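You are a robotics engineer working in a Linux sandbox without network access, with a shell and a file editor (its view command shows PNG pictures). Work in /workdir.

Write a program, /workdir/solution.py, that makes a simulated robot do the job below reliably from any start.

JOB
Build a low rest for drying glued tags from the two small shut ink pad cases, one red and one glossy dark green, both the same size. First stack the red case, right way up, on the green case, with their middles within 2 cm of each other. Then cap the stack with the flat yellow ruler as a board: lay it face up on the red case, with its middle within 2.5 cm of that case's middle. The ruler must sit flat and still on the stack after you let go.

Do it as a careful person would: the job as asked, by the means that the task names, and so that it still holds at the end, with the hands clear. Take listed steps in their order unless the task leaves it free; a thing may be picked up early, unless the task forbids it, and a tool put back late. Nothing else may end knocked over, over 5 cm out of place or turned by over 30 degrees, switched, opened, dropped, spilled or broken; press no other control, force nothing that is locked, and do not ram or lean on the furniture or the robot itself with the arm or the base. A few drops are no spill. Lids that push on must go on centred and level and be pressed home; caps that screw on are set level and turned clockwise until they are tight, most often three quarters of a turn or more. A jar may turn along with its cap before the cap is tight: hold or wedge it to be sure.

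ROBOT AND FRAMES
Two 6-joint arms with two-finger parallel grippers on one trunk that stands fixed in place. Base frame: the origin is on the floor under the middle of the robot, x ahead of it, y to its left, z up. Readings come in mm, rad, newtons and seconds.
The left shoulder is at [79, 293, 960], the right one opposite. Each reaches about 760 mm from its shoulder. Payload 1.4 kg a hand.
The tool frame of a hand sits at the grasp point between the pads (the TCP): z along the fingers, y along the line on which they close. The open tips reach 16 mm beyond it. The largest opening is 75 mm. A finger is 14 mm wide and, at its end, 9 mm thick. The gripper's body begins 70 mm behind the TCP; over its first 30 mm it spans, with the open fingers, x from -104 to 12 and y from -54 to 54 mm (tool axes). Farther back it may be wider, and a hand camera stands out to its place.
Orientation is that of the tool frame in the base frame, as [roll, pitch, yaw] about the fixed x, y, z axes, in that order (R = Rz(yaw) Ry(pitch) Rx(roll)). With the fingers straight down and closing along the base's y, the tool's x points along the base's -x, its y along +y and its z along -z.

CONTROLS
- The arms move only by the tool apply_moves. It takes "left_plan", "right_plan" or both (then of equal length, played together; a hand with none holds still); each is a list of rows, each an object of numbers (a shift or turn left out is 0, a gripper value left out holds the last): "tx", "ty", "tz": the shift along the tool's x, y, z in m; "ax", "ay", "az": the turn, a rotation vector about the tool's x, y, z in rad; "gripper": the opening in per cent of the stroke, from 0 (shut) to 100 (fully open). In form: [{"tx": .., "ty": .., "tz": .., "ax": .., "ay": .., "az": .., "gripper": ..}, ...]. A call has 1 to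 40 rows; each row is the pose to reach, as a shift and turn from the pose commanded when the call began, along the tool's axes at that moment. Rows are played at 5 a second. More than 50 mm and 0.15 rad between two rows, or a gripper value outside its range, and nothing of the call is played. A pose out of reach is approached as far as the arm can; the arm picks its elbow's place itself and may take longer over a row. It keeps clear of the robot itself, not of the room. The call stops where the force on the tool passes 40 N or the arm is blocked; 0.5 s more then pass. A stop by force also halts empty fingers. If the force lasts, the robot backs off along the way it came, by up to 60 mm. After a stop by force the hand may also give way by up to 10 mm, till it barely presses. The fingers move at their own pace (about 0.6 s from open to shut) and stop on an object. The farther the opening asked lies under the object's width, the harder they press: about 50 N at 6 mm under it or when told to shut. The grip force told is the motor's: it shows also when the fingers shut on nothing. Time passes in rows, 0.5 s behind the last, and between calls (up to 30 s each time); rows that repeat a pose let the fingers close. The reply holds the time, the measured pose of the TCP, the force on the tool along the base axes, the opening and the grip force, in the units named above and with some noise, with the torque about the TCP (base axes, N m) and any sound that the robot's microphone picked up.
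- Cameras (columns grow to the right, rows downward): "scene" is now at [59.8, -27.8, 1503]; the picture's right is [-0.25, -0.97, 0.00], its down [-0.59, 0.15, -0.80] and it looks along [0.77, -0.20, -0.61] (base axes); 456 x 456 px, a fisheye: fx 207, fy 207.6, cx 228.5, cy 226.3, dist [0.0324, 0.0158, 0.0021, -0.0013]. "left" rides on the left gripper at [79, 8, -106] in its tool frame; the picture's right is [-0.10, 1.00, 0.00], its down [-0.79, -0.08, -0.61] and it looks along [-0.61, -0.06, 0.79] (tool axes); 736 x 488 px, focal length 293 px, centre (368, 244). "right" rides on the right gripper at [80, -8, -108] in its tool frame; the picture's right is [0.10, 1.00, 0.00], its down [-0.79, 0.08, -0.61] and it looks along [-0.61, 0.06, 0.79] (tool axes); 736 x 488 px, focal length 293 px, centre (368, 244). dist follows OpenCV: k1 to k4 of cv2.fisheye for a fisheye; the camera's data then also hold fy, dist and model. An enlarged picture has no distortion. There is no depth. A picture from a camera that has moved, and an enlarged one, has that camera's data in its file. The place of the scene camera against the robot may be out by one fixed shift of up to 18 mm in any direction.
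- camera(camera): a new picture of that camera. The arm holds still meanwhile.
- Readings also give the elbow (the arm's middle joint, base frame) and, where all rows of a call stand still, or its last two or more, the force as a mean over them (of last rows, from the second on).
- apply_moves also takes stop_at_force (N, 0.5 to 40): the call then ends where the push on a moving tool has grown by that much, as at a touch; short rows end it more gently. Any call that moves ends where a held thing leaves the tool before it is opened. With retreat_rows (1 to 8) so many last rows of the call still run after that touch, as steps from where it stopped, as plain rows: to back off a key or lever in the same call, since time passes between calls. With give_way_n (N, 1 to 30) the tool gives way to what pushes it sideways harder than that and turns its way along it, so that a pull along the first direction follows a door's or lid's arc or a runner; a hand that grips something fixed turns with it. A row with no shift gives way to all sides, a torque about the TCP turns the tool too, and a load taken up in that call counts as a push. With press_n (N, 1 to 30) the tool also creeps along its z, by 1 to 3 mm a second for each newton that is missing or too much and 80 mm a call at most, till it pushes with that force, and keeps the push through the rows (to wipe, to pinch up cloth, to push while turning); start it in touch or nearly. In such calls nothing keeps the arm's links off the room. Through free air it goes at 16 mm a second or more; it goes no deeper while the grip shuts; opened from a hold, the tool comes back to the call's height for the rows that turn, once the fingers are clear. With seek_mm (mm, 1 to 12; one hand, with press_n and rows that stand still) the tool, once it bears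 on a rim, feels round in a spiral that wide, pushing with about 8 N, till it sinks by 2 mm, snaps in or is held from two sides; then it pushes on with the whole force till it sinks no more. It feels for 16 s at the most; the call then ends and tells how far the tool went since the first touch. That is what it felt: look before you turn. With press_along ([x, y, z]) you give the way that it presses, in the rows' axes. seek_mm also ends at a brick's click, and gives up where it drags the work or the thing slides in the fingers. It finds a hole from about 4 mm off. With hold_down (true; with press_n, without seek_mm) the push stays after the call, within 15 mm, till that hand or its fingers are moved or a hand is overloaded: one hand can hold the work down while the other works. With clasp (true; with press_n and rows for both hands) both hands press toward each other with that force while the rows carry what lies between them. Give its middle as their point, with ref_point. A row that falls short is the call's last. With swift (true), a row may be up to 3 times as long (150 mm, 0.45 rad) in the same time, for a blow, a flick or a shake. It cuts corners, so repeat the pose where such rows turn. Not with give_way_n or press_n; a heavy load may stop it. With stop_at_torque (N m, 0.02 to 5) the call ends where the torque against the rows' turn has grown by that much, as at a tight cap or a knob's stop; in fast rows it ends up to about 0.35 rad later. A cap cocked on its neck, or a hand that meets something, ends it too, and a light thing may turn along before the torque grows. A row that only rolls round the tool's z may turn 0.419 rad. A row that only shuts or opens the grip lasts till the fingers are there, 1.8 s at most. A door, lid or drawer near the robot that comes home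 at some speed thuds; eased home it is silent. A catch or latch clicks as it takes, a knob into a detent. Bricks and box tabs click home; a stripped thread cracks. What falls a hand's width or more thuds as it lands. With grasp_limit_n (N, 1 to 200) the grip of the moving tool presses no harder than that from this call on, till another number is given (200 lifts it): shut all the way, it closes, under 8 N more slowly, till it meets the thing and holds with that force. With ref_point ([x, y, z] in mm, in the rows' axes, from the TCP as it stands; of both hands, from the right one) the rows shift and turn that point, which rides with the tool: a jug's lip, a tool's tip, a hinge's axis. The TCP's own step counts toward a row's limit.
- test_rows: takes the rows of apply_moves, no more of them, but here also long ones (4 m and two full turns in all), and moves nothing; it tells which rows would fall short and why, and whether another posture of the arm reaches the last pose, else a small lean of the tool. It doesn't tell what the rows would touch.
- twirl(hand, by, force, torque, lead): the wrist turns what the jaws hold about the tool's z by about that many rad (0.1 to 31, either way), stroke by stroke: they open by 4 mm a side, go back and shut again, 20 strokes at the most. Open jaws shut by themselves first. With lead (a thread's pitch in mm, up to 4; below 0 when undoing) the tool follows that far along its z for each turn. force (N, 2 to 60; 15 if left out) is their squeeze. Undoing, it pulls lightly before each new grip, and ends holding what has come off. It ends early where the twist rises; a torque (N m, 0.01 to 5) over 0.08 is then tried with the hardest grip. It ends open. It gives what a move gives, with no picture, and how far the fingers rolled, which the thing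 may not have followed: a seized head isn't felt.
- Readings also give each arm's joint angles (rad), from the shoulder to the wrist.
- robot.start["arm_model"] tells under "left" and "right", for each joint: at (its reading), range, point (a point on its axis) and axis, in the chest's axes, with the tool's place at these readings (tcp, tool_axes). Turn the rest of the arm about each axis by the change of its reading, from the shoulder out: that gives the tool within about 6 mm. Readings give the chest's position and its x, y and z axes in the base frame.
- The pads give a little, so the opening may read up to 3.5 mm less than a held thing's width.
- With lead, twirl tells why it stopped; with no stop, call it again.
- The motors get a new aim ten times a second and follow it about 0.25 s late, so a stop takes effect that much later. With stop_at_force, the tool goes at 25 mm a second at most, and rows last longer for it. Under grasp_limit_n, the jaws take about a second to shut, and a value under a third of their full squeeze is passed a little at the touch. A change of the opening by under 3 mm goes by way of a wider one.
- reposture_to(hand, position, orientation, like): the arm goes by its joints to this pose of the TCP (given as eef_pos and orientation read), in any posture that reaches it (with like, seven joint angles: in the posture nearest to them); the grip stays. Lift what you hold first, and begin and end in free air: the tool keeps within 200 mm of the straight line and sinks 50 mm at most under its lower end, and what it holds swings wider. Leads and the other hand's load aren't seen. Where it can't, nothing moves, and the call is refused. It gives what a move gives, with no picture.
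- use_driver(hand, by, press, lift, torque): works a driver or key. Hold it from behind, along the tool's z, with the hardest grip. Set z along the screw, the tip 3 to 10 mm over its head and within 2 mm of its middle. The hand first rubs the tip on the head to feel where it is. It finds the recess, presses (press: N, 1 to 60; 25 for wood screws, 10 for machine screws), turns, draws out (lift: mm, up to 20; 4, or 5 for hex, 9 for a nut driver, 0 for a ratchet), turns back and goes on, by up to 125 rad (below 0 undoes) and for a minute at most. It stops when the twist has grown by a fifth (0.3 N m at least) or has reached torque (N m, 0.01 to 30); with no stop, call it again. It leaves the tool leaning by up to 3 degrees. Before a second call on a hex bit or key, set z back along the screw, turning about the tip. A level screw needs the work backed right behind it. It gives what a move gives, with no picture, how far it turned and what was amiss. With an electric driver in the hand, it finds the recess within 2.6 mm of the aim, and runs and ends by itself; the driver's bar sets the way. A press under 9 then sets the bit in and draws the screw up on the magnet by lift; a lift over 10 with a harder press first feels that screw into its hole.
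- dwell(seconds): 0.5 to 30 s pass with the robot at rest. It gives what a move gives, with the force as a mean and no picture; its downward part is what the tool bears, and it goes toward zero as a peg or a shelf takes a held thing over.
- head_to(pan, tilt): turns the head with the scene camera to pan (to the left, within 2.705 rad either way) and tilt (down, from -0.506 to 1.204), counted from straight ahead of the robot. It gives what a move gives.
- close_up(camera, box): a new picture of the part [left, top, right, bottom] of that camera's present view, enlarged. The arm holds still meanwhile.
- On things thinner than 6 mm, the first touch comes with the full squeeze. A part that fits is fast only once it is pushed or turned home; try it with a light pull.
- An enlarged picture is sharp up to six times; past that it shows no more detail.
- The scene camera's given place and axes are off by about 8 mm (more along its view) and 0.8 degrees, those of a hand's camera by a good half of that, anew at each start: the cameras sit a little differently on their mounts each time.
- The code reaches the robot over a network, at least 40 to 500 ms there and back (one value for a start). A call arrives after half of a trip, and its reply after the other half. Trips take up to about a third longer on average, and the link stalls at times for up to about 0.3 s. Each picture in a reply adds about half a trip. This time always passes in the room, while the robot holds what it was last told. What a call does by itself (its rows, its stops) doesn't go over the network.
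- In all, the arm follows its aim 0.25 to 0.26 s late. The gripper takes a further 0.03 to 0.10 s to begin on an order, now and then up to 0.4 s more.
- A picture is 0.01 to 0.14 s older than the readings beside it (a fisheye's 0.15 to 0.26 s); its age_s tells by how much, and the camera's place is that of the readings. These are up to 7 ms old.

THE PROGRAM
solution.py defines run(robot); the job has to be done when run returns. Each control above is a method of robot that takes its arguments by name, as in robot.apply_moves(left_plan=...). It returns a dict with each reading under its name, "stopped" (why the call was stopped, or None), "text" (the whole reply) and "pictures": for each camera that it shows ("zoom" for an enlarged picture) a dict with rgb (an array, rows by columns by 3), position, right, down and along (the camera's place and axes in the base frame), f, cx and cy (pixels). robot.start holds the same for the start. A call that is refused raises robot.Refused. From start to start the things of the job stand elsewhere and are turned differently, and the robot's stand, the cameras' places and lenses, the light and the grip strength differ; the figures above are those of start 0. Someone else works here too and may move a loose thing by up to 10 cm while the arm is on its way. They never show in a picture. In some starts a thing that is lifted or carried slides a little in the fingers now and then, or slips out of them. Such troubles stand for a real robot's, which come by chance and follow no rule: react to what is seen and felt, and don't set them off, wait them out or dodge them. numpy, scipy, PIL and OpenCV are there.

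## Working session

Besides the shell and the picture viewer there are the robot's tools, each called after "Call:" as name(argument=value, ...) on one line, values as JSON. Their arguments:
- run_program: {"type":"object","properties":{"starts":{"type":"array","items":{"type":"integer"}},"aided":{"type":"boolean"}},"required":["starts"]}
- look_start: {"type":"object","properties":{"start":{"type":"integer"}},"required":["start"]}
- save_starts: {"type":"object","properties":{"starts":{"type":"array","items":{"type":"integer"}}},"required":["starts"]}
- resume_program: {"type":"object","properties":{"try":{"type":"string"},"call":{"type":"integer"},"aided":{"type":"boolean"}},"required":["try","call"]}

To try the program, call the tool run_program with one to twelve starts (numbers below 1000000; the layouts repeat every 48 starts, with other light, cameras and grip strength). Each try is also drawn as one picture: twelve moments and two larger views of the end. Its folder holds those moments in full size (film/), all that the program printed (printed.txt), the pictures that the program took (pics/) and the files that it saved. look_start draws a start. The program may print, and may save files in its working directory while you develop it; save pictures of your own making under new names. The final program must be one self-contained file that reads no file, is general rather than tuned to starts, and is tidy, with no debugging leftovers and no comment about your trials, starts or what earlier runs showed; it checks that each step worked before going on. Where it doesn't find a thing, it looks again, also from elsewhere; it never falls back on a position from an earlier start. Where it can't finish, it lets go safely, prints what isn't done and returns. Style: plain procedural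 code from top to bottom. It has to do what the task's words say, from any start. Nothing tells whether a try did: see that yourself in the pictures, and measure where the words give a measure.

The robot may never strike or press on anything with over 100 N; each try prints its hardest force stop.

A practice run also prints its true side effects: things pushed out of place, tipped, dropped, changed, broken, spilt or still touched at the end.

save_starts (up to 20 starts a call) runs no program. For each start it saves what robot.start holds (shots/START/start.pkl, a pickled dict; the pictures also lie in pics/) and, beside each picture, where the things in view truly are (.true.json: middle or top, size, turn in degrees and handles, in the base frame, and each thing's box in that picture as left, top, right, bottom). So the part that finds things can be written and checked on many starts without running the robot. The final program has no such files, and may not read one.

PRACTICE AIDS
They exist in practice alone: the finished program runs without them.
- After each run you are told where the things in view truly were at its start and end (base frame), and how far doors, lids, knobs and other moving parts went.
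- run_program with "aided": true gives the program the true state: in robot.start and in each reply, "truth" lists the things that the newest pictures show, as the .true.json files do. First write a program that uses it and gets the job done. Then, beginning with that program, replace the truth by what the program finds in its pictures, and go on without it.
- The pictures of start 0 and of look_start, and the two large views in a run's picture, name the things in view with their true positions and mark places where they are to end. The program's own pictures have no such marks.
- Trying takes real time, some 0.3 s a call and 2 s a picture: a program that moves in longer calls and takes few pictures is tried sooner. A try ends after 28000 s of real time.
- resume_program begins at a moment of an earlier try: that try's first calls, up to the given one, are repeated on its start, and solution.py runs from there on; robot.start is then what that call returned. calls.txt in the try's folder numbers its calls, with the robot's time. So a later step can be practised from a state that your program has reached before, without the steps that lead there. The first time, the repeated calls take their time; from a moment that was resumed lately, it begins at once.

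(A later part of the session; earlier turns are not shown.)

```bash
cd /workdir/dev; wc -l p*.py dbg.py; cat p1_geometry.py p2_vision.py
```

```text
  191 p1_geometry.py
  600 p2_vision.py
  207 p3_motion.py
  158 p4_plan.py
  288 p5_job.py
   31 pl.py
   46 dbg.py
 1521 total
"""Stack the red ink pad case on the green one, then cap the stack with the ruler.

Lengths are in mm and angles in rad. A pose is a 4 x 4 matrix in the base frame. A thing's
frame lies in the middle of its underside, with x along its length.
"""
from types import SimpleNamespace

import cv2
import numpy as np
from scipy.optimize import linprog
from scipy.spatial.transform import Rotation

DEG = np.pi / 180
UP = np.array([0.0, 0.0, 1.0])

# The workplace.
TABLE = 760.0
SIZE = {"green": (78.0, 56.0, 20.0), "red": (78.0, 56.0, 20.0), "ruler": (312.0, 34.0, 3.0)}
TITLE = {"green": "the green case", "red": "the red case", "ruler": "the ruler"}
BELOW = {"green": (), "red": ("green",), "ruler": ("green", "red")}  # what a thing can lie on
LID_RIM = 11.0  # height at which a case's dark base ends and its coloured lid begins

# The robot.
SHOULDER = {"left": np.array([60.0, 300.0, 960.0]), "right": np.array([60.0, -300.0, 960.0])}
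OTHER = {"left": "right", "right": "left"}
SHOULDER_OUT, UPPER_ARM, FOREARM, ELBOW_BEND, WRIST_LINK = 20.0, 264.0, 252.3, 0.2403, 74.0
WRIST_IN_TOOL = np.array([-44.0, 0.0, -166.4])
PLATE = np.array([[x, y, 855] for x in (-150, 172) for y in (-400, 400)], float)  # what the arms stand on
STROKE = 75.0
# Finger geometry in tool axes, with y counted outward from the pad.
FINGER_EDGES = np.array([  # two ends of a visible edge, and the way into the finger
    [[6.1, 0.2, 12.1], [-2.1, 0.0, 11.4], [0, 1, 0]],
    [[-6.6, -0.1, 8.3], [-25.4, 0.5, -13.0], [0, 1, 0]],
    [[7.5, 3.2, 9.5], [7.5, 7.3, -13.1], [0, -1, 0]],
    [[7.7, 8.3, -17.4], [7.7, 14.8, -32.9], [0, -1, 0]]])
FINGER_HULL = np.array([[7, 0, 12], [-3, 0, 12], [7, 3, 11], [8, 8, -15], [8, 31, -70],
                        [8, 0, -70], [-25, 0, -13], [-66, 0, -70]], float)
BODY_HULL = np.array([[x, y, z] for x in (-104, -18) for y in (-54, 54) for z in (-68, -100)], float)

TIP_REACH, TIP_HALF_WIDTH = 14.0, 6.0
# Balls (x, y, z, radius) that fill a finger, and the gripper's body with its camera.
FINGER_BALLS = np.array([[3, 4, 11, 4], [-3, 4, 11, 4], [2, 6, -8, 6], [-15, 6, -10, 6], [-2, 10, -35, 10], [-33, 10, -35, 10]])
BODY_BALLS = np.array([[x, y, -84, 18] for x in (-88, -46, -4) for y in (-38, 0, 38)] + [[80, y, -107, 16] for y in (-8, 8)])

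# How things are taken.
OPENING = {"red": STROKE, "ruler": 50.0}
GRIP_RANGE = {"red": 22.0, "ruler": 60.0}  # how far from its middle a thing is still well held
TIP_CLEARANCE = {"red": 3.0, "ruler": 0.0}  # height of the fingertips over the thing's underside
LIFT = {"red": 40.0, "ruler": 70.0}
DETOUR_COST = 3.0
ROUNDS = 12

# Expected errors: of the head camera's axes and place; of an arm's joint offsets and place, and their drift.
HEAD_SPREAD = np.array([0.7 * DEG, 0.7 * DEG, 0.7 * DEG, 10.0, 10.0, 14.0])
ARM_SPREAD = np.array([1.0 * DEG, 3.5 * DEG, 3.0 * DEG, 4.5 * DEG, 20.0, 20.0, 10.0])
ARM_DRIFT = np.array([0.2 * DEG, 0.5 * DEG, 0.5 * DEG, 0.5 * DEG, 2.5, 2.5, 2.5])

state = SimpleNamespace()


# ---------------------------------------------------------------- geometry

def pose(position=(0, 0, 0), rotvec=(0, 0, 0)):
    T = np.eye(4)
    T[:3, :3] = cv2.Rodrigues(np.array(rotvec, float))[0]
    T[:3, 3] = position
    return T


def flat_pose(x, y, z, yaw):
    """Level pose or, from arrays, a whole array of them."""
    x, y, z, yaw = np.broadcast_arrays(x, y, z, yaw)
    T = np.zeros(x.shape + (4, 4))
    T[..., 0, 0] = T[..., 1, 1] = np.cos(yaw)
    T[..., 1, 0], T[..., 0, 1] = np.sin(yaw), -np.sin(yaw)
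    T[..., 2, 2] = T[..., 3, 3] = 1
    T[..., 0, 3], T[..., 1, 3], T[..., 2, 3] = x, y, z
    return T


def turn_about(point, rotvec):
    return pose(point, rotvec) @ pose(-point)


def raised(T, height):
    return pose(height * UP) @ T


def carry_points(T, points):
    return points @ np.swapaxes(T[..., :3, :3], -1, -2) + T[..., None, :3, 3]


def rotvec_of(T):
    return Rotation.from_matrix(T[:3, :3]).as_rotvec()


def heading(T):
    """Direction on the table that is square to the pose's y axis."""
    return np.arctan2(-T[..., 0, 1], T[..., 1, 1])


def wrap(angle, period=2 * np.pi):
    return (angle + period / 2) % period - period / 2


def corners(name):
    length, width, height = SIZE[name]
    return np.array([[i * length / 2, j * width / 2, k * height] for i in (-1, 1) for j in (-1, 1) for k in (0, 1)])


def grid(*axes):
    return [values.ravel() for values in np.meshgrid(*axes)]


def gap_between(A, B):
    """Level distance between the origins of two poses."""
    return np.linalg.norm(A[..., :2, 3] - B[..., :2, 3], axis=-1)


def alike(A, B, distance, angle):
    return gap_between(A, B) < distance and np.linalg.norm(rotvec_of(np.linalg.inv(A) @ B)) < angle


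def is_level(T):
    return T[2, 2] > np.cos(0.3 * DEG)


def resting(name, T):
    """The pose in which a thing lies at the place and heading of T: on the table, on another, or leaning on it."""
    length, width, _ = SIZE[name]
    level = flat_pose(*T[:2, 3], TABLE, heading(T))
    x, y = grid(np.linspace(-length / 2, length / 2, int(length / 4)), np.linspace(-width / 2, width / 2, 9))
    points, floor = carry_points(level, np.c_[x, y, 0 * x]), np.zeros(len(x))
    for other in set(BELOW[name]) & set(state.things):
        local = carry_points(np.linalg.inv(state.things[other]), points)
        over = (np.abs(local[:, :2]) < np.array(SIZE[other][:2]) / 2 - 3).all(1)
        floor = np.maximum(floor, over * (SIZE[other][2] - local[:, 2]))
    if not floor.any():
        return level
    rise, roll, height = linprog([0, 0, 1], -np.c_[x, y, np.ones(len(x))], -floor, bounds=(None, None)).x
    return level @ pose(height * UP, [np.arctan(roll), -np.arctan(rise), 0])


# ---------------------------------------------------------------- arm model

def wrist_axes(side, T):
    """Wrist centre, outward direction of the arm, and the wrist's pitch and yaw axes."""
    centre = T[..., :3, :3] @ WRIST_IN_TOOL + T[..., :3, 3]
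    out = (centre - SHOULDER[side]) * [1, 1, 0]
    out /= np.linalg.norm(out, axis=-1, keepdims=True)
    pitch_axis = np.cross(UP, out)
    yaw_axis = np.cross(pitch_axis, T[..., :3, 2])
    return centre, out, pitch_axis, yaw_axis / np.linalg.norm(yaw_axis, axis=-1, keepdims=True)


def bend(side, T, angles):
    """The tool's pose after turning the shoulder's yaw and the three wrist joints by these angles."""
    centre, _, pitch_axis, yaw_axis = wrist_axes(side, T)
    hinge = centre - WRIST_LINK * np.cross(yaw_axis, pitch_axis)
    return (turn_about(SHOULDER[side], angles[0] * UP) @ turn_about(hinge, angles[1] * pitch_axis)
            @ turn_about(centre, angles[2] * yaw_axis) @ turn_about(centre, angles[3] * T[:3, 2]) @ T)


def true_pose(side, read, error):
    """Where the tool is when it reads so; error holds four joint offsets and a shift."""
    return pose(error[4:]) @ bend(side, read, error[:4])


def read_pose(side, true):
    error = state.error[side]
    return bend(side, pose(-error[4:]) @ true, -error[:4])


def joint_room(side, T, as_read=False):
    """How far these tool poses are from the arm's limits, in mm of reach; a degree counts as 1.5 mm."""
    error = 0 * state.error[side] if as_read else state.error[side]
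    centre, out, pitch_axis, yaw_axis = wrist_axes(side, pose(-error[4:]) @ T)
    x_axis, z_axis = T[..., :3, 0], T[..., :3, 2]
    pitch = np.arctan2((z_axis * out).sum(-1), z_axis[..., 2]) % (2 * np.pi)
    yaw = np.arcsin(np.clip((z_axis * pitch_axis).sum(-1), -1, 1))
    roll = np.arctan2((np.cross(yaw_axis, x_axis) * z_axis).sum(-1), (yaw_axis * x_axis).sum(-1))
    arm = centre - SHOULDER[side]
    ahead = (arm * out).sum(-1) - SHOULDER_OUT - WRIST_LINK * np.sin(pitch)
    above = arm[..., 2] - WRIST_LINK * np.cos(pitch)
    span = np.hypot(ahead, above)
    elbow = np.arccos(np.clip((span ** 2 - UPPER_ARM ** 2 - FOREARM ** 2) / (2 * UPPER_ARM * FOREARM), -1, 1))
    lift = np.arctan2(ahead, above) - np.arctan2(FOREARM * np.sin(elbow), UPPER_ARM + FOREARM * np.cos(elbow))
    angles = np.minimum.reduce([1.536 - abs(pitch - lift - elbow - ELBOW_BEND - error[1]),
                                1.35 - abs(yaw + error[2]), 2.059 - abs(roll - error[3])])
    return np.minimum.reduce([UPPER_ARM + FOREARM - span, ahead - 120, 1.5 * angles / DEG])


# ---------------------------------------------------------------- pictures

def lens_pose(picture):
    T = np.eye(4)
    T[:3] = np.column_stack([picture[key] for key in ("right", "down", "along", "position")])
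    return T


def tool_reading(side, reply):
    return pose(reply[side + "_eef_pos"], Rotation.from_euler("xyz", reply[side + "_orientation"]).as_rotvec())


def camera_pose(view, error):
    """Pose of the view's camera under this estimate of the head's or the arm's error."""
    if view.camera == "scene":
        return view.read @ pose(error[3:], error[:3])
    return true_pose(view.camera, view.read, error) @ state.mount[view.camera]


def project(view, eye, points):
    """Pixels of points seen from the camera pose eye; what is behind the camera lands far outside."""
    local = (points - eye[:3, 3]) @ eye[:3, :3]
    return view.centre + view.f * local[..., :2] / np.maximum(local[..., 2:], 1.0)


def sample(image, pixels):
    """Values of an image at an N x M x 2 array of pixels; 0 outside it."""
    return cv2.remap(image, np.clip(pixels, -9, 9999).astype(np.float32), None, cv2.INTER_LINEAR)


def on_plane(view, eye, pixels, height):
    rays = np.c_[(pixels - view.centre) / view.f, np.ones(len(pixels))] @ eye[:3, :3].T
    return eye[:2, 3] + rays[:, :2] * (height - eye[2, 3]) / np.minimum(rays[:, 2:], -1e-3)


def cover(view, eye, hulls, clear, pen=5):
    """Copy of the mask clear with the outlines of these convex point sets blanked."""
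    clear = clear.copy()
    for points in hulls:
        share = np.linspace(0, 1, 17)[:, None, None, None]
        points = (points[:, None] * share + points[None] * (1 - share)).reshape(-1, 3)
        points = points[(points - eye[:3, 3]) @ eye[:3, 2] > 8]
        if len(points) > 2:
            outline = cv2.convexHull(np.rint(project(view, eye, points)).astype(np.int32))
            cv2.fillConvexPoly(clear, outline, 0)
            cv2.polylines(clear, [outline], True, 0, pen)
    return clear


def finger_points(points, opening, sign):
    return (points + [0, opening / 2, 0]) * [1, sign, 1]


def past_gripper(view, opening):
    hulls = [finger_points(FINGER_HULL, opening, sign) for sign in (-1, 1)] + [BODY_HULL]
    return cover(view, state.mount[view.camera], hulls, np.ones(view.shape, np.float32))


def make_view(camera, picture):
    """Prepare a picture: where it was taken from, its colour measures, and which pixels show the room."""
    rgb = cv2.GaussianBlur(picture["rgb"].astype(np.float32), (0, 0), 0.8)
    view = SimpleNamespace(camera=camera, rgb=rgb, shape=rgb.shape[:2], f=picture["f"], read=lens_pose(picture),
                           centre=np.array([picture["cx"], picture["cy"]]), clear=np.ones(rgb.shape[:2], np.float32))
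    if camera != "scene":
        view.read = view.read @ np.linalg.inv(state.given_mount[camera])
        view.clear = past_gripper(view, state.reply[camera + "_gripper_width"])
    eye = camera_pose(view, state.error[camera])
    rows, columns = np.nonzero(view.clear[::6, ::6])
    near = np.linalg.norm(on_plane(view, eye, 6.0 * np.c_[columns, rows], TABLE) - eye[:2, 3], axis=1) < 900
    logs = np.log(rgb + 10)
    tones = logs[6 * rows, 6 * columns][near if near.sum() > 50 else slice(None)]
    greyness = tones.mean(1) - 3 * np.ptp(tones, axis=1)
    r, g, b = cv2.split(logs - np.median(tones[greyness >= np.quantile(greyness, 0.6)], axis=0))
    view.light = (r + g + b) / 3
    view.tint = {"red": r - g - 0.8 * np.maximum(g - b, 0), "green": 1.5 * (g - r),
                 "ruler": 0.7 * (g - b - 1.5 * np.abs(r - g - 0.1))}
    view.colour = {name: np.clip((tint - 0.12) / 0.3, 0, 1) for name, tint in view.tint.items()}
    view.dark = np.clip((-view.light - 0.45) / 0.4, 0, 1) * (1 - np.maximum(view.colour["red"], view.colour["green"]))
    around = cv2.medianBlur(cv2.resize(np.uint8(np.clip(128 + 100 * view.light, 0, 255)), None, fx=0.125, fy=0.125), 31)
    around = (cv2.resize(around, view.shape[::-1]).astype(np.float32) - 128) / 100
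    view.glare = np.clip((view.light - around - 0.06) / 0.12, 0, 1)
    view.face = {name: np.minimum(colour + 0.7 * view.glare, 1) for name, colour in view.colour.items()}
    odd = (np.ptp([r, g, b], axis=0) > 0.16) | (np.abs(view.light - around) > 0.25)
    view.bare = 1 - cv2.medianBlur(np.uint8(odd), 5).astype(np.float32)
    return view


def hidden_by(view, eye, name, T, others):
    """Mask of the pixels in which this thing is not covered by the robot or by a higher or nearer thing."""
    def rank(key, pose_):
        return pose_[2, 3] + SIZE[key][2] - 0.002 * gap_between(pose_, eye)
    hulls = [carry_points(other, corners(key)) for key, other in others.items()
             if key != name and rank(key, other) > rank(name, T)]
    return cover(view, eye, hulls + [PLATE], view.clear)


# ---------------------------------------------------------------- rough search by colour

def sides(name):
    """Outward normal, direction, distance from the middle and half length of a thing's four sides."""
    length, width, _ = SIZE[name]
    x, y = np.eye(3)[:2]
    return [(x, y, length / 2, width / 2), (y, x, width / 2, length / 2),
            (-x, y, length / 2, width / 2), (-y, x, width / 2, length / 2)]


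def top_points(name):
    length, width, height = SIZE[name]
    return np.array([[x, y, height] for x in np.linspace(3 - length / 2, length / 2 - 3, 2 + int(length / 15))
                     for y in np.linspace(3 - width / 2, width / 2 - 3, 1 + int(width / 15))])


def likeness(view, eye, name, poses, clear):
    """How well the picture's colours match the thing at each pose: near 1 for a full, clear view."""
    colour, dark, face = view.colour[name] * clear, view.dark * clear, view.face[name] * clear
    solid = face if name == "ruler" else np.maximum(face, dark)

    def mean(image, points):
        return sample(image, project(view, eye, carry_points(poses, points))).mean(1)

    score = mean(face, top_points(name))
    towards = np.einsum("nij,ni->nj", poses[:, :3, :3], eye[:3, 3] - poses[:, :3, 3])
    walls, shown = 0, 1e-6
    for normal, along, distance, half in sides(name):
        line = normal * distance + np.linspace(3 - half, half - 3, 2 + int(half / 12))[:, None] * along
        facing = np.maximum(towards @ normal - distance, 0) * half
        score -= 0.2 * np.where(facing > 0, mean(solid, line + 5 * normal), mean(solid, line + 4 * normal + SIZE[name][2] * UP))
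        if name != "ruler":
            past_ends = normal * distance + np.outer([-half - 5, half + 5], along) + 5 * UP
            walls += facing * (0.6 * mean(dark, line + 5 * UP) + 0.4 * mean(colour, line + 16 * UP) - 0.2 * mean(dark, past_ends))
< truncated lines 332-506 >
...l, 0, np.array(view.shape[::-1]) - 1)

    def slope(image):
        return np.gradient(sample(image, across), axis=1)

    if look == "dark":
        strength = np.maximum(slope(view.light), 0) / 0.15
    elif look == "rim":
        strength = np.maximum(np.maximum(-slope(np.minimum(view.tint[name], 0.4)) / 0.05, -1.5 * slope(view.face[name])), 0)
    else:
        strength = np.maximum(-slope(view.tint[name]), 0) / 0.1
        if look == "top":
            strength += 1.5 * np.maximum(-slope(view.glare), 0)
    lean = int(min(1.5 * radius, 0.15 * np.linalg.norm(run))) + 1
    middle, skew = np.meshgrid(np.arange(4, len(offsets) - 4), np.arange(-lean, lean + 1), indexing="ij")
    lines = np.clip(np.rint(middle[..., None] + skew[..., None] * (share - 0.5)).astype(int), 0, len(offsets) - 1)
    rows = np.arange(count)
    scores = (strength / (1 + strength))[rows, lines].mean(-1) * (1 - 0.3 * (offsets[middle] / (radius + 1)) ** 2)
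    line = lines[np.unravel_index(scores.argmax(), scores.shape)]
    strong = strength[rows, line] > 0.25
    if strong.sum() < count / 3:
        return record

    window = np.clip(line[:, None] + np.arange(-3, 4), 0, len(offsets) - 1)
    change = slope(view.rgb)[rows[:, None], window]
    change = (change * change.sum(1, keepdims=True)).sum(-1)
    change = np.maximum(change - 0.35 * change.max(1, keepdims=True), 0) + 1e-9
    found = (change * offsets[window]).sum(1) / change.sum(1)
    weights = strong.astype(float)
    scatter = 0.4 + (look == "rim") * 0.1 * view.f / ((carry_points(T, points) - eye[:3, 3]) @ eye[:3, 2])
    for _ in range(3):
        coefficients = np.polyfit(share, found, 1, w=weights)
        weights = strong / np.hypot(1, (np.polyval(coefficients, share) - found) / scatter)
    pair = np.nonzero(weights > 0.4)[0]
    if len(pair) >= count / 3:
        pair = pair[[len(pair) // 8, -1 - len(pair) // 8]]
        record.points = points[pair]
        record.pixels = pixels[pair] + np.polyval(coefficients, share[pair])[:, None] * normal
        record.play = 0.25 + play * view.f / ((carry_points(T, record.points) - eye[:3, 3]) @ eye[:3, 2])
    return record


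def misfit(view, eye, T, record):
    return (project(view, eye, carry_points(T, record.points)) - record.pixels) @ record.normal / record.play


def solve(groups_of, x, scale):
    """Robust least squares from x on; gives the solution and its covariance.

    groups_of gives pairs of residuals and their tolerance. A group far beyond its tolerance,
    such as a wrong edge or a thing that was moved, pulls only weakly.
    """
    def residuals(values):
        return np.concatenate([part for part, _ in groups_of(values)])

    for turn in range(15):
        if turn % 5 == 0:
            base = residuals(x)
            slopes = np.column_stack([residuals(x + step) - base for step in np.diag(1e-4 * scale)]) / 1e-4
        groups = groups_of(x)
        weights = np.concatenate([np.full(len(part), 1 / (1 + part @ part / tolerance ** 2)) for part, tolerance in groups])
        inverse = np.linalg.inv(slopes.T * weights @ slopes + 1e-6 * np.eye(len(x)))
        x = x - scale * (inverse @ (slopes.T * weights) @ np.concatenate([part for part, _ in groups]))
    return x, inverse * np.outer(scale, scale)


def fit(view, eye_of, start, error, covariance, things, others, radii):
    """Fit the camera's error and the things' poses to the edges in the view.

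    The error begins at start and is expected at error, within covariance; its new estimate and
    covariance are returned. Each thing has a pose T to begin at, an expected pose and a spread.
    It gets its fitted T, and the numbers of its edges that are in sight, that are found and that match.
    """
    whiten = np.linalg.cholesky(np.linalg.inv(covariance)).T
    names, count = list(things), len(error)
    free = {name: np.nonzero(things[name].spread)[0] for name in names}
    cuts = np.cumsum([count] + [len(free[name]) for name in names])[:-1]
    x, scale = [start], [np.sqrt(np.diag(covariance))]
    for name in names:
        offset = np.linalg.inv(things[name].expected) @ things[name].T
        x.append(np.r_[offset[:3, 3], rotvec_of(offset)][free[name]])
        scale.append(things[name].spread[free[name]])
    x, scale = np.concatenate(x), np.concatenate(scale)

    def unpack(values):
        parts = np.split(values, cuts)
        poses = {}
        for name, part in zip(names, parts[1:]):
            step = np.zeros(6)
            step[free[name]] = part
            poses[name] = things[name].expected @ pose(step[:3], step[3:])
        return eye_of(parts[0]), poses

    def groups_of(values):
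        eye, poses = unpack(values)
        return ([(whiten @ (values[:count] - error), np.inf)]
                + [(part, 2.0) for part in np.split(values / scale, cuts)[1:]]
                + [(misfit(view, eye, poses[r.name], r), max(2.0, radius / 1.5)) for r in seen])

    for radius in radii:
        eye, poses = unpack(x)
        records = []
        for name in names:
            clear = hidden_by(view, eye, name, poses[name], {**others, **poses})
            cases = [carry_points(T, corners(key)) for key, T in {**others, **poses}.items() if key not in (name, "ruler")]
            apart = cover(view, eye, cases, clear)
            for edge in outline(name, (np.linalg.inv(poses[name]) @ eye)[:3, 3]):
                records.append(find_edge(view, eye, name, edge, poses[name], apart if edge[2] == "dark" else clear, radius))
        records = [record for record in records if record is not None]
        seen = [record for record in records if record.pixels is not None]
        x, spread = solve(groups_of, x, scale)
    eye, poses = unpack(x)
    for name in names:
        thing = things[name]
        thing.T = poses[name]
        thing.in_sight = sum(record.name == name for record in records)
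        thing.found = sum(record.name == name for record in seen)
        thing.matched = sum(r.name == name and np.abs(misfit(view, eye, thing.T, r)).max() < 2.2 for r in seen)
    return x[:count], spread[:count, :count]


def calibrate_mount(view):
    """Find where the hand's camera really sits from the outline of the fingers; tells whether that worked."""
    side, opening = view.camera, state.reply[view.camera + "_gripper_width"]
    edges = [(finger_points(edge[:2], opening, sign), edge[2] * [1, sign, 1], "dark", 0.1)
             for edge in FINGER_EDGES for sign in (-1, 1)]
    spread = np.array([4, 4, 10, 0.002, 0.002, 0.002])
    x, everywhere = np.zeros(6), np.ones(view.shape, np.float32)

    def mount(values):
        return state.given_mount[side] @ pose(values[:3], values[3:])

    def groups_of(values):
        return [(values / spread, np.inf)] + [(misfit(view, mount(values), np.eye(4), r), radius) for r in seen]

    for radius in (24, 12, 5, 3):
        records = [find_edge(view, mount(x), None, edge, np.eye(4), everywhere, radius) for edge in edges[2 * (radius > 12):]]
        seen = [record for record in records if record is not None and record.pixels is not None]
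        x, _ = solve(groups_of, x, spread)
    good = sum(np.abs(misfit(view, mount(x), np.eye(4), record)).max() < 2 for record in seen) >= 6
    if good:
        state.mount[side] = mount(x)
    return good


# ---------------------------------------------------------------- finding things

def lying(T, last):
    """A thing to be fitted from T on, that was last seen at the pose last, or never."""
    if last is not None and abs(wrap(heading(T) - heading(last))) > np.pi / 2:
        T = T @ flat_pose(0, 0, 0, np.pi)
    give = 0.0 if is_level(T) else 1.0
    if last is not None and is_level(T) == is_level(last) and abs(T[2, 3] - last[2, 3]) <= 4 * give + 0.01:
        expected, shift, turn = last, 5.0, 1.2 * DEG
    else:
        expected, shift, turn = T, 30.0, 15 * DEG
    return SimpleNamespace(T=T, expected=expected, spread=np.array([shift, shift, 3 * give, 4 * DEG * give, 3 * DEG * give, turn]))


def merit(view, eye, name, thing, others):
    """Rating of a fitted thing by its edges and by the colours of what shows of it: 0 if it isn't there."""
    clear = hidden_by(view, eye, name, thing.T, others)
    shown = sample(clear, project(view, eye, carry_points(thing.T, top_points(name)))[None]).mean()
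    stayed = thing.spread[0] < 10 and gap_between(thing.T, thing.expected) < 12
    if stayed:
        fits = thing.matched >= 2 and thing.found >= 0.6 * thing.in_sight
    else:
        fits = thing.matched >= max(3, 0.6 * thing.in_sight) and shown >= 0.4
    if not fits or name == "ruler" and runs_on(view, eye, thing.T, clear, 9):
        return 0.0
    inside = clear > cover(view, eye, [carry_points(thing.T, corners(name))], clear, 1)
    colour = view.colour[name][inside]
    solid = np.maximum.reduce([colour, 0.8 * view.glare[inside], view.dark[inside] * (name != "ruler")])
    thing.dbg = (colour.mean(), solid.mean())
    if len(colour) < 40 or colour.mean() < 0.08 or solid.mean() < 0.5:
        return 0.0
    return (thing.matched / thing.in_sight + solid.mean()) / 2


def read_face(view, eye, others):
    """Note which way up the ruler lies, if enough of it shows: only its face bears dark marks."""
    T = state.things["ruler"]
    x, y = np.meshgrid(np.arange(-148.0, 149), np.arange(-13.5, 14, 3))
    pixels = project(view, eye, carry_points(T, np.stack([x, y, 0 * x + SIZE["ruler"][2]], -1)))
    shown = sample(hidden_by(view, eye, "ruler", T, others) * view.colour["ruler"], pixels) > 0.3
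    shown = cv2.erode(np.uint8(shown), np.ones((1, 15), np.uint8)) > 0
    if shown.mean() > 0.4:
        marks = cv2.morphologyEx(sample(view.light, pixels), cv2.MORPH_BLACKHAT, np.ones((1, 11), np.uint8))
        note('face', view.camera, np.quantile(marks[shown], 0.97), shown.mean())
        state.face_up = np.quantile(marks[shown], 0.97) > 0.06


def all_poses(view):
    """Where the things are believed to be as the view was taken."""
    poses = dict(state.things)
    if state.held:
        side = state.held.side
        read = view.read if view.camera == side else tool_reading(side, state.reply)
        poses[state.held.name] = true_pose(side, read, state.error[side]) @ state.held.T
    return poses


def locate(view, name, guesses=None):
    """Find a thing in the view, and correct the camera's pose by it and by the other things in sight.

    Without guesses it is sought where it was last seen and then, little turned, round about.
    Tells whether it was found.
    """
    camera, others = view.camera, all_poses(view)
    error, covariance = state.error[camera], state.covariance[camera]
    last = others.pop(name, None)

    def eye_of(values):
        return camera_pose(view, values)

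    def candidates():
        eye = eye_of(error)
        clear = hidden_by(view, eye, name, guesses[0] if guesses else last, others)
        if last is not None:
            yield last
        for T in guesses or [last]:
            yield refine(view, eye, name, clear, T)[1]
        if not guesses:
            yield from [T for score, T in search(view, eye, name, clear, last)
                        if score > 0.2 and abs(wrap(heading(T) - heading(last), np.pi)) < 25 * DEG][:4]

    best = SimpleNamespace(merit=0.0)
    for T in candidates():
        thing = lying(T, last)
        thing.error, _ = fit(view, eye_of, error, error, covariance, {name: thing}, others, (10, 5, 3))
        thing.merit = merit(view, eye_of(thing.error), name, thing, others)
        plausible = (abs(resting(name, thing.T)[2, 3] - thing.T[2, 3]) < 7
                     and (thing.error - error) @ np.linalg.solve(covariance, thing.error - error) < 40)
        if plausible and thing.merit > best.merit + 0.03:
            best = thing
        if best.merit > 0.85:
            break
    if not best.merit:
        return False

    things, eye = {name: best}, eye_of(best.error)
    others[name] = best.T
    for key, T in state.things.items():
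        if key != name:
            score, start = climb(view, eye, key, hidden_by(view, eye, key, T, others), T, (24, 24, 4 * DEG), (9, 9, 5))
            things[key] = lying(start if score > 0.5 else T, T)
    start = best.error
    while True:
        new_error, new_covariance = fit(view, eye_of, start, error, covariance, things, others, (5, 3))
        poor = [key for key in things if not merit(view, eye_of(new_error), key, things[key], others)]
        if not poor:
            break
        if poor == [name] and len(things) == 1:
            return False
        things = {key: thing for key, thing in things.items() if key == name or key not in poor and name not in poor}
    state.error[camera], state.covariance[camera] = new_error, new_covariance
    state.things.update({key: thing.T for key, thing in things.items()})
    state.seen.update(key for key, thing in things.items() if key == name or thing.matched >= 3)
    if name == "ruler":
        read_face(view, eye_of(new_error), others)
    return True


def likest_hold(view, name, T):
    """The pose, turned and slid from T in the fingers, at which the held thing covers most of its colour."""
    eye, everywhere = state.mount[view.camera], np.ones(view.shape, np.float32)
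    gain = (view.colour[name] + view.face[name] - 1) * view.clear
    if name == "red":
        gain = np.maximum(gain, view.dark * view.clear - 0.5)
    pad = np.array([0, 0, TIP_REACH - 3 if name == "ruler" else 0])

    def covered(option):
        return -(gain * cover(view, eye, [carry_points(option, corners(name))], everywhere, 1)).sum()

    for angles in (np.arange(-24, 25, 3), np.arange(-2, 3)):
        T = max((turn_about(pad, [0, angle * DEG, 0]) @ T for angle in sorted(angles, key=abs)), key=covered)
    return T


def check_hold(view):
    """Measure where the held thing sits in the fingers now and how far it has sunk; tells whether it shows there."""
    held = state.held
    held.sunk = np.inf
    spread = np.array([10, 0, 6, 0, 6 * DEG, 0] if held.name == "red" else [0, 1.5, 6, 1.5 * DEG, 6 * DEG, 1.5 * DEG])
    bare = SimpleNamespace(**{**vars(view), "clear": np.ones_like(view.clear) if held.name == "red" else view.clear})
    for start in (held.T, likest_hold(view, held.name, held.taken))[held.name == "ruler":]:
        thing = SimpleNamespace(T=start, expected=start, spread=spread)
        fit(bare, lambda values: state.mount[held.side] @ pose(values), np.zeros(3), np.zeros(3), 0.01 * np.eye(3),
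            {held.name: thing}, {}, (20, 10, 5, 3) if held.name == "red" else (12, 6, 4))
        sunk = (np.linalg.inv(thing.T) - np.linalg.inv(held.taken))[2] @ [0, 0, TIP_REACH, 1]
        plausible = alike(np.linalg.inv(held.taken) @ thing.T, np.eye(4), 30, 35 * DEG) and (held.name == "red" or sunk > -5)
        if plausible and thing.matched >= max(2, 0.6 * thing.in_sight):
            held.T, held.sunk = thing.T, sunk
            return True
    return False
```

```bash
cd /workdir/dev; cat p3_motion.py p4_plan.py
```

```text
# ---------------------------------------------------------------- moving

def hand(side):
    """Best estimate of the tool's true pose."""
    return true_pose(side, tool_reading(side, state.reply), state.error[side])


def path(side, start, goal, step):
    """Poses from start to goal; the hand swings round the way that the wrist can follow."""
    arm = [np.arctan2(*(T[1::-1, 3] - SHOULDER[side][1::-1])) for T in (start, goal)]
    swing = wrap(heading(goal) - arm[1]) - wrap(heading(start) - arm[0]) + arm[1] - arm[0]
    lean = rotvec_of(np.linalg.inv(start) @ pose(rotvec=-swing * UP) @ goal)
    shift = goal[:3, 3] - start[:3, 3]
    count = 1 + int(max(np.linalg.norm(shift) / step, (abs(swing) + np.linalg.norm(lean)) / (step / 300)))
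    return [pose(t * shift) @ turn_about(start[:3, 3], t * swing * UP) @ start @ pose(rotvec=t * lean)
            for t in np.arange(1, count + 1) / count]


def within_reach(side, aim):
    """The commanded pose, drawn toward the shoulder if the arm would else fall short of it."""
    options = flat_pose(*np.outer(-wrist_axes(side, aim)[1], np.arange(60)), 0) @ aim
    return options[np.argmax(joint_room(side, options, as_read=True) > 0.3)]


def play(side, aims, opening=None):
    """Command the arm through these poses, given as it reads them; tells whether it ran to the end."""
    for first in range(0, len(aims), 20):
        rows, back = [], np.linalg.inv(state.aim[side])
        for aim in aims[first:first + 20]:
            step = back @ aim
            rows.append(dict(zip(("tx", "ty", "tz", "ax", "ay", "az"), np.r_[step[:3, 3] / 1000, rotvec_of(step)].tolist())))
            if opening is not None:
                rows[-1]["gripper"] = float(np.clip(100 * opening / STROKE, 0, 100))
        try:
            state.reply = state.robot.apply_moves(**{side + "_plan": rows})
        except state.robot.Refused as refusal:
            print(f"A move was refused: {refusal}")
            return False
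        if state.reply["stopped"] or "out of reach" in state.reply["text"]:
            note('AIM RESET', joint_room(side, aim, as_read=True), "out of reach" in state.reply["text"])
            state.aim[side] = tool_reading(side, state.reply)
            return False
        state.aim[side] = aim
    return True


def move(side, *goals, step=35.0, opening=None):
    """Move the tool through these true poses, unless the last is out of reach; tells whether it got there."""
    aims = [state.aim[side]]
    for goal in goals:
        for aim in path(side, aims[-1], within_reach(side, read_pose(side, goal)), step):
            aims += path(side, aims[-1], within_reach(side, aim), 44.0)
    return joint_room(side, aims[-1], as_read=True) > -15 and play(side, aims[1:] + aims[-1:], opening)


def miss(side, goal):
    """Shift and turn, in base axes, that the tool still has to make."""
    now = hand(side)
    return goal[:3, 3] - now[:3, 3], rotvec_of(goal @ np.linalg.inv(now))


def push_aim(side, shift, turn=(0, 0, 0), step=12.0):
    """Shift and turn the commanded pose from where it is."""
    aim = state.aim[side]
    aims = path(side, aim, within_reach(side, pose(shift) @ turn_about(aim[:3, 3], turn) @ aim), step)
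    return play(side, aims + aims[-1:])


def lower(side, goal, way, beyond):
    """Ease the tool along way to goal and up to beyond farther, but only until something bears it.

    Tells whether it was borne. That shows in the force or, where the arm is soft, in the aim running
    ahead of the tool by more than joint friction explains.
    """
    free_lag, free_force = 5.0, state.reply[side + "_contact_force"] @ way
    for _ in range(30):
        shift, turn = miss(side, goal)
        left = shift @ way + beyond
        if left < 1.2:
            return False
        before = tool_reading(side, state.reply)[:3, 3]
        if not push_aim(side, 0.6 * (shift - (shift @ way) * way) + np.clip(left / 2, 1.5, 3) * way, 0.6 * turn):
            return True
        now = tool_reading(side, state.reply)[:3, 3]
        lag = (state.aim[side][:3, 3] - now) @ way
        note('  lower', miss(side, goal)[0], 'lag', lag, goal[:3, :3].T @ miss(side, goal)[1] / DEG, state.reply[side + '_contact_force'])
        if free_force - state.reply[side + "_contact_force"] @ way > 10:
            push_aim(side, -2.5 * way)
            return True
        if (now - before) @ way > 1.0:
            free_lag = max(lag, 3.0)
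        elif lag > free_lag + (6.0 if shift @ way < 6 else 10.0):
            return True
    return False


def unload(side, angle):
    """Turn the aim up about the shoulder, whose friction holds the arm back most."""
    pitch_axis = wrist_axes(side, state.aim[side])[2]
    return play(side, [turn_about(SHOULDER[side], -angle * pitch_axis) @ state.aim[side]] * 2)


def relax(side):
    """Take the aim back to the height at which the tool is, so that it stops pressing."""
    now = tool_reading(side, state.reply)[:3, 3]
    return unload(side, (now[2] - state.aim[side][2, 3]) / np.linalg.norm((now - SHOULDER[side])[:2]))


def rise(side, height, way=UP):
    """Draw the tool back gently from where it is; tells whether that went through."""
    start = hand(side)
    if not (relax(side) and unload(side, 0.018) and push_aim(side, 14 * way, step=5.0)):
        return False
    shift, turn = miss(side, pose(height * way) @ start)
    note('  rise', miss(side, start)[0], start[:3, :3].T @ turn / DEG)
    return push_aim(side, shift, turn, step=12.0)


def set_opening(side, opening, rows=5):
    play(side, [state.aim[side]] * rows, opening)
    return state.reply[side + "_gripper_width"]


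def hand_pose(x, y, z, yaw, tilt):
    """Tool poses whose fingers close level and lean from straight down by tilt, pointing toward yaw."""
    tilt = np.asarray(tilt, float)
    lean = np.zeros(tilt.shape + (4, 4))
    lean[..., 0, 0] = lean[..., 2, 2] = -np.cos(tilt)
    lean[..., 0, 2], lean[..., 2, 0] = np.sin(tilt), -np.sin(tilt)
    lean[..., 1, 1] = lean[..., 3, 3] = 1
    return flat_pose(x, y, z, yaw) @ lean


def park(side):
    """Take the hand up and to its side, out of the head camera's view of the table."""
    now = hand(side)
    rest = hand_pose(290, np.sign(SHOULDER[side][1]) * 450, TABLE + 250, np.sign(SHOULDER[side][1]) * 0.3, 0.1)
    clear = now @ pose((0, 0, -max(TABLE + 130 - now[2, 3], 0) / max(-now[2, 2], 0.7)))
    if np.linalg.norm(rest[:3, 3] - now[:3, 3]) > 25:
        move(side, clear, rest, step=40.0, opening=None if state.held and state.held.side == side else STROKE)


# ---------------------------------------------------------------- looking

def hand_view(side):
    view = make_view(side, state.robot.camera(camera=side)["pictures"][side])
    if not state.calibrated[side] and state.reply[side + "_gripper_width"] > STROKE - 5:
        state.calibrated[side] = calibrate_mount(view)
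        view.clear = past_gripper(view, state.reply[side + "_gripper_width"])
    away = np.linalg.inv(state.last_view[side]) @ view.read
    change = min(0.1 + np.linalg.norm(away[:3, 3]) / 300 + np.linalg.norm(rotvec_of(away)), 1.0)
    state.covariance[side] = state.covariance[side] + change * np.diag(ARM_DRIFT ** 2)
    state.last_view[side] = view.read
    return view


def head_view(point, half):
    """An enlarged picture of the head camera round a point; half is half its width in the camera's pixels."""
    picture = state.head_picture
    x, y, z = (np.linalg.inv(lens_pose(picture)) @ np.r_[point, 1])[:3]
    angle = np.arctan2(np.hypot(x, y), z)
    angle *= np.polyval([*picture.get("dist", [])[::-1], 1], angle ** 2)
    pixel = [picture["cx"], picture["cy"]] + picture["f"] * angle * np.array([x, y]) / max(np.hypot(x, y), 1e-6)
    pixel = np.clip(pixel, half, np.array(picture["rgb"].shape[1::-1]) - half)
    box = [int(value) for value in (*(pixel - half), *(pixel + half))]
    state.covariance["scene"] = state.covariance["scene"] + np.diag((0.1 * HEAD_SPREAD) ** 2)
    return make_view("scene", state.robot.close_up(camera="scene", box=box)["pictures"]["zoom"])


def turn_head(pan, tilt):
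    state.reply = state.robot.head_to(pan=pan, tilt=tilt)
    state.head_picture = state.robot.camera(camera="scene")["pictures"]["scene"]


def close_view(name, T):
    return head_view(T[:3, 3], 48 if name == "ruler" else 38)


def find_anywhere(view, name):
    """Seek a thing in the whole of a view; the head camera checks each likely place close up."""
    found = [T for score, T in search(view, camera_pose(view, state.error[view.camera]), name, view.clear) if score > 0.3]
    for _ in range(3):
        if found:
            here = [T for T in found if gap_between(T, found[0]) < 60]
            found = [T for T in found if gap_between(T, here[0]) >= 60]
            if locate(close_view(name, here[0]) if view.camera == "scene" else view, name, here[:4]):
                return True
    return False


def begin(robot):
    start = robot.start
    state.robot, state.reply, state.things, state.seen, state.held = robot, start, {}, set(), None
    state.face_up, state.grips = True, 0
    state.aim = {side: tool_reading(side, start) for side in SHOULDER}
    state.last_view = dict(state.aim)
    state.given_mount = {side: np.linalg.inv(state.aim[side]) @ lens_pose(start["pictures"][side]) for side in SHOULDER}
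    state.mount = dict(state.given_mount)
    state.lens = {side: SimpleNamespace(camera=side, f=picture["f"], shape=picture["rgb"].shape[:2],
                                        centre=np.array([picture["cx"], picture["cy"]]))
                  for side, picture in start["pictures"].items()}
    state.sighted = {side: False for side in SHOULDER}
    state.calibrated = {side: False for side in SHOULDER}
    state.error = {"scene": np.zeros(6), "left": np.zeros(7), "right": np.zeros(7)}
    state.covariance = {key: np.diag((HEAD_SPREAD if key == "scene" else ARM_SPREAD) ** 2) for key in state.error}


# ---------------------------------------------------------------- planning

def grips(name):
    """Ways to hold a thing across its width, as tool poses in its frame, and a cost for each."""
    flip, back, tilt = grid([0, np.pi], np.linspace(-0.6, 1.4, 11) * GRIP_RANGE[name],
                            DEG * np.array([-20, -10, 0, 10, 20, 28, 35, 40, 44, 47, 50]))
    height = TIP_CLEARANCE[name] + TIP_REACH * np.cos(tilt) + TIP_HALF_WIDTH * np.abs(np.sin(tilt))
    poses = flat_pose(0, 0, 0, flip) @ hand_pose(TIP_REACH * -np.sin(tilt) - back, 0, height, 0, tilt)
    return poses, (back / GRIP_RANGE[name]) ** 2 + (tilt / (50 * DEG)) ** 4 + np.maximum(-tilt, 0)


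def penalty(margin, scale):
    return np.where(margin > 2, 4 * np.exp(-np.maximum(margin, 0) / scale), np.inf)


def distance_to(name, T, points):
    length, width, height = SIZE[name]
    local = carry_points(np.linalg.inv(T), points) - height / 2 * UP
    return np.linalg.norm(np.maximum(np.abs(local) - np.array([length, width, height]) / 2, 0), axis=-1)


def room(side, tools):
    """How far these tool poses are from the arm's limits, and the camera behind the hand from the robot's plate."""
    return np.minimum(joint_room(side, tools), tools[..., 0, :] @ state.mount[side][:, 3] - PLATE[:, 0].max() - 16)


def hand_cost(side, name, tools, crowded=True):
    """Cost of having the hand at these poses: by its reach and, if crowded, by its nearness to other things."""
    cost = penalty(room(side, tools), 10.0)
    if crowded:
        fingers = [np.c_[finger_points(FINGER_BALLS[:, :3], OPENING[name], sign), FINGER_BALLS[:, 3]] for sign in (-1, 1)]
        balls, reached = np.vstack([BODY_BALLS] + fingers), np.isfinite(cost)
        points = carry_points(tools[reached], balls[:, :3])
        cost[reached] += penalty((points[..., 2] - TABLE - balls[:, 3])[:, :len(BODY_BALLS)].min(-1) + 2, 2.0)
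        for other, T in state.things.items():
            if other != name:
                underneath = name in state.things and state.things[name][2, 3] > T[2, 3] + SIZE[other][2] / 3
                cost[reached] += penalty((distance_to(other, T, points) - balls[:, 3]).min(-1) + 2 + 6 * underneath, 5.0)
    return cost


def goals_on(side, support):
    """Poses for a thing on top of the support, and their costs: it may stop a little short of the middle."""
    T = state.things[support]
    short, yaw = grid([0, 4, 8, 12], np.arange(0, np.pi, 5 * DEG))
    towards = SHOULDER[side] - T[:3, 3]
    x, y = T[:2, 3, None] + short * towards[:2, None] / np.linalg.norm(towards[:2])
    yaw = np.r_[yaw, yaw + np.pi] + heading(T)
    return flat_pose(np.tile(x, 2), np.tile(y, 2), T[2, 3] + SIZE[support][2], yaw), np.tile(short / 6, 2) ** 2


def footprints(name, poses):
    """Points of the table under a thing at these poses and a little round it."""
    length, width, _ = SIZE[name]
    points = carry_points(poses, top_points(name) * [1 + 40 / length, 1 + 70 / width, 0])
    points[..., 2] = TABLE
    return points


def clutter_at(points):
    """Share of each set of points that was not bare table when the head camera last looked."""
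    view = state.wide
    return 1 - sample(view.bare, project(view, camera_pose(view, state.error["scene"]), points)).mean(1)


def from_edge(poses):
    """How far the table under these poses is from its edge, past which the head camera saw a wide stretch of floor."""
    view, points = state.wide, poses[:, :3, 3] * [1, 1, 0] + TABLE * UP
    eye = camera_pose(view, state.error["scene"])
    floor = cv2.morphologyEx(np.uint8(1 - view.bare), cv2.MORPH_OPEN, np.ones((51, 51), np.uint8))
    pixels = sample(cv2.distanceTransform(1 - floor, cv2.DIST_L2, 5), project(view, eye, points)[None])[0]
    return pixels * np.linalg.norm(points - eye[:3, 3], axis=1) / view.f


def free_spots(name):
    """Poses in which to lay a thing on the table, and their costs."""
    x, y, yaw = grid(np.arange(380, 621, 40), np.arange(-160, 201, 40), np.arange(0, 2 * np.pi, 15 * DEG))
    spots = flat_pose(x, y, TABLE, yaw)
    costs = 20 * clutter_at(footprints(name, spots))
    if state.held and state.held.origin[2, 3] < TABLE + 1:
        spots, costs = np.r_[spots, [state.held.origin]], np.r_[costs, 0]
    points = footprints(name, spots)
    for other, T in state.things.items():
        if other != name:
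            costs = costs + penalty(distance_to(other, T, points).min(1), 5.0)
    best = np.argsort(costs)[:800]
    return spots[best], costs[best]


def choose(name, support, sides):
    """The cheapest next carry of a thing: straight to its support, or to a spot on the table for a new grip.

    With no support the thing is only laid aside.
    """
    tools, grip_costs = grips(name)
    now = hand(state.held.side) @ state.held.T if state.held else state.things[name]

    def cheapest(side, goals, goal_costs, final):
        if state.held:
            options, costs = np.linalg.inv([state.held.T, state.held.taken]), np.array([0, 6])
        else:
            options, costs = tools, grip_costs + hand_cost(side, name, now @ tools)
        swing = np.abs(wrap(heading(goals) - heading(now)))
        total = costs + (goal_costs + 0.2 * swing)[:, None] + hand_cost(side, name, goals[:, None] @ options, crowded=not final)
        goal, grip = np.unravel_index(total.argmin(), total.shape)
        return SimpleNamespace(side=side, grip=options[grip], goal=goals[goal], final=final, cost=total.min())

    def onward(side, spots):
        goals, goal_costs = goals_on(side, support)
        ending = (goal_costs[:, None] + hand_cost(side, name, goals[:, None] @ tools, crowded=False)).min(0)
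        return (grip_costs + ending + hand_cost(side, name, spots[:, None] @ tools)).min(1)

    plans = [cheapest(side, *goals_on(side, support), True) for side in sides if support]
    if all(plan.cost > DETOUR_COST for plan in plans):
        spots, costs = free_spots(name)
        if support:
            costs = costs + DETOUR_COST + np.minimum(*(onward(side, spots) for side in SHOULDER))
        elif state.held:
            costs = costs + gap_between(spots, now) / 30
        plans += [cheapest(side, spots, costs, False) for side in sides]
    return min(plans, key=lambda plan: plan.cost)


def handover():
    """The cheapest way to turn the held ruler over: tilt it, and let the other hand pinch it and tilt it on."""
    giver, taker = state.held.side, OTHER[state.held.side]
    spots, spot_costs = free_spots("ruler")
    giving, plans = np.linalg.inv(state.held.T), []
    for sign, along, lean, flip in zip(*grid([-1, 1], giving[0, 3] + [-95, 95], [-0.4, 0, 0.4], [0, np.pi])):
        taking = pose((along, 5 * sign, 0), (sign * np.pi / 2, 0, 0)) @ pose(rotvec=(0, lean, 0)) @ pose(rotvec=flip * UP)
        rulers = [spots @ pose(height * UP, (sign * roll * DEG, 0, 0)) for height, roll in ((50, 45), (55, 90), (30, 130))]
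        give, takes = rulers[0] @ giving, [ruler @ taking for ruler in rulers]
        apart = (wrist_axes(giver, give)[0] - wrist_axes(taker, takes[0])[0])[:, 1] * np.sign(SHOULDER[giver][1])
        costs = (spot_costs + abs(lean) + penalty(145 - abs(along), 20.0) + penalty(apart - 130, 30.0)
                 + hand_cost(giver, "ruler", give) + sum(hand_cost(taker, "ruler", tools) for tools in takes))
        best = costs.argmin()
        plans.append(SimpleNamespace(give=give[best], takes=[tools[best] for tools in takes], cost=costs[best]))
    return min(plans, key=lambda plan: plan.cost)


def viewpoint(side, name, near, lowest):
    """A tool pose at least lowest above near, and close to it, from which the hand's camera sees the thing well."""
    ahead, aside, up = grid(np.arange(-180, 61, 20), np.arange(-150, 151, 25), lowest + np.arange(0, 91, 30))
    shifts = np.c_[ahead, aside, up] @ flat_pose(0, 0, 0, heading(near))[:3, :3].T
    poses = flat_pose(*shifts.T, 0) @ near
    lens, eye = state.lens[side], state.mount[side]
    clear = past_gripper(lens, state.reply[side + "_gripper_width"] if state.held else OPENING.get(name, STROKE))
    if state.held:
        clear = cover(lens, eye, [carry_points(state.held.T, corners(state.held.name))], clear)
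    clear = cv2.blur(clear, (41, 41), borderType=cv2.BORDER_CONSTANT)
    shown = sum(sample(clear, project(lens, eye, carry_points(np.linalg.inv(poses) @ state.things[name], points))).mean(1)
                for points in (corners(name), top_points(name))) / 2
    cost = np.linalg.norm(shifts, axis=1) / 100 - 8 * shown + np.minimum(penalty(room(side, poses), 5.0), 50)
    if state.held:
        carried = poses @ state.held.T
        cost += 2 * clutter_at(footprints(state.held.name, carried)) + 6 * np.exp(-from_edge(carried) / 50)
    return poses[cost.argmin()]
```

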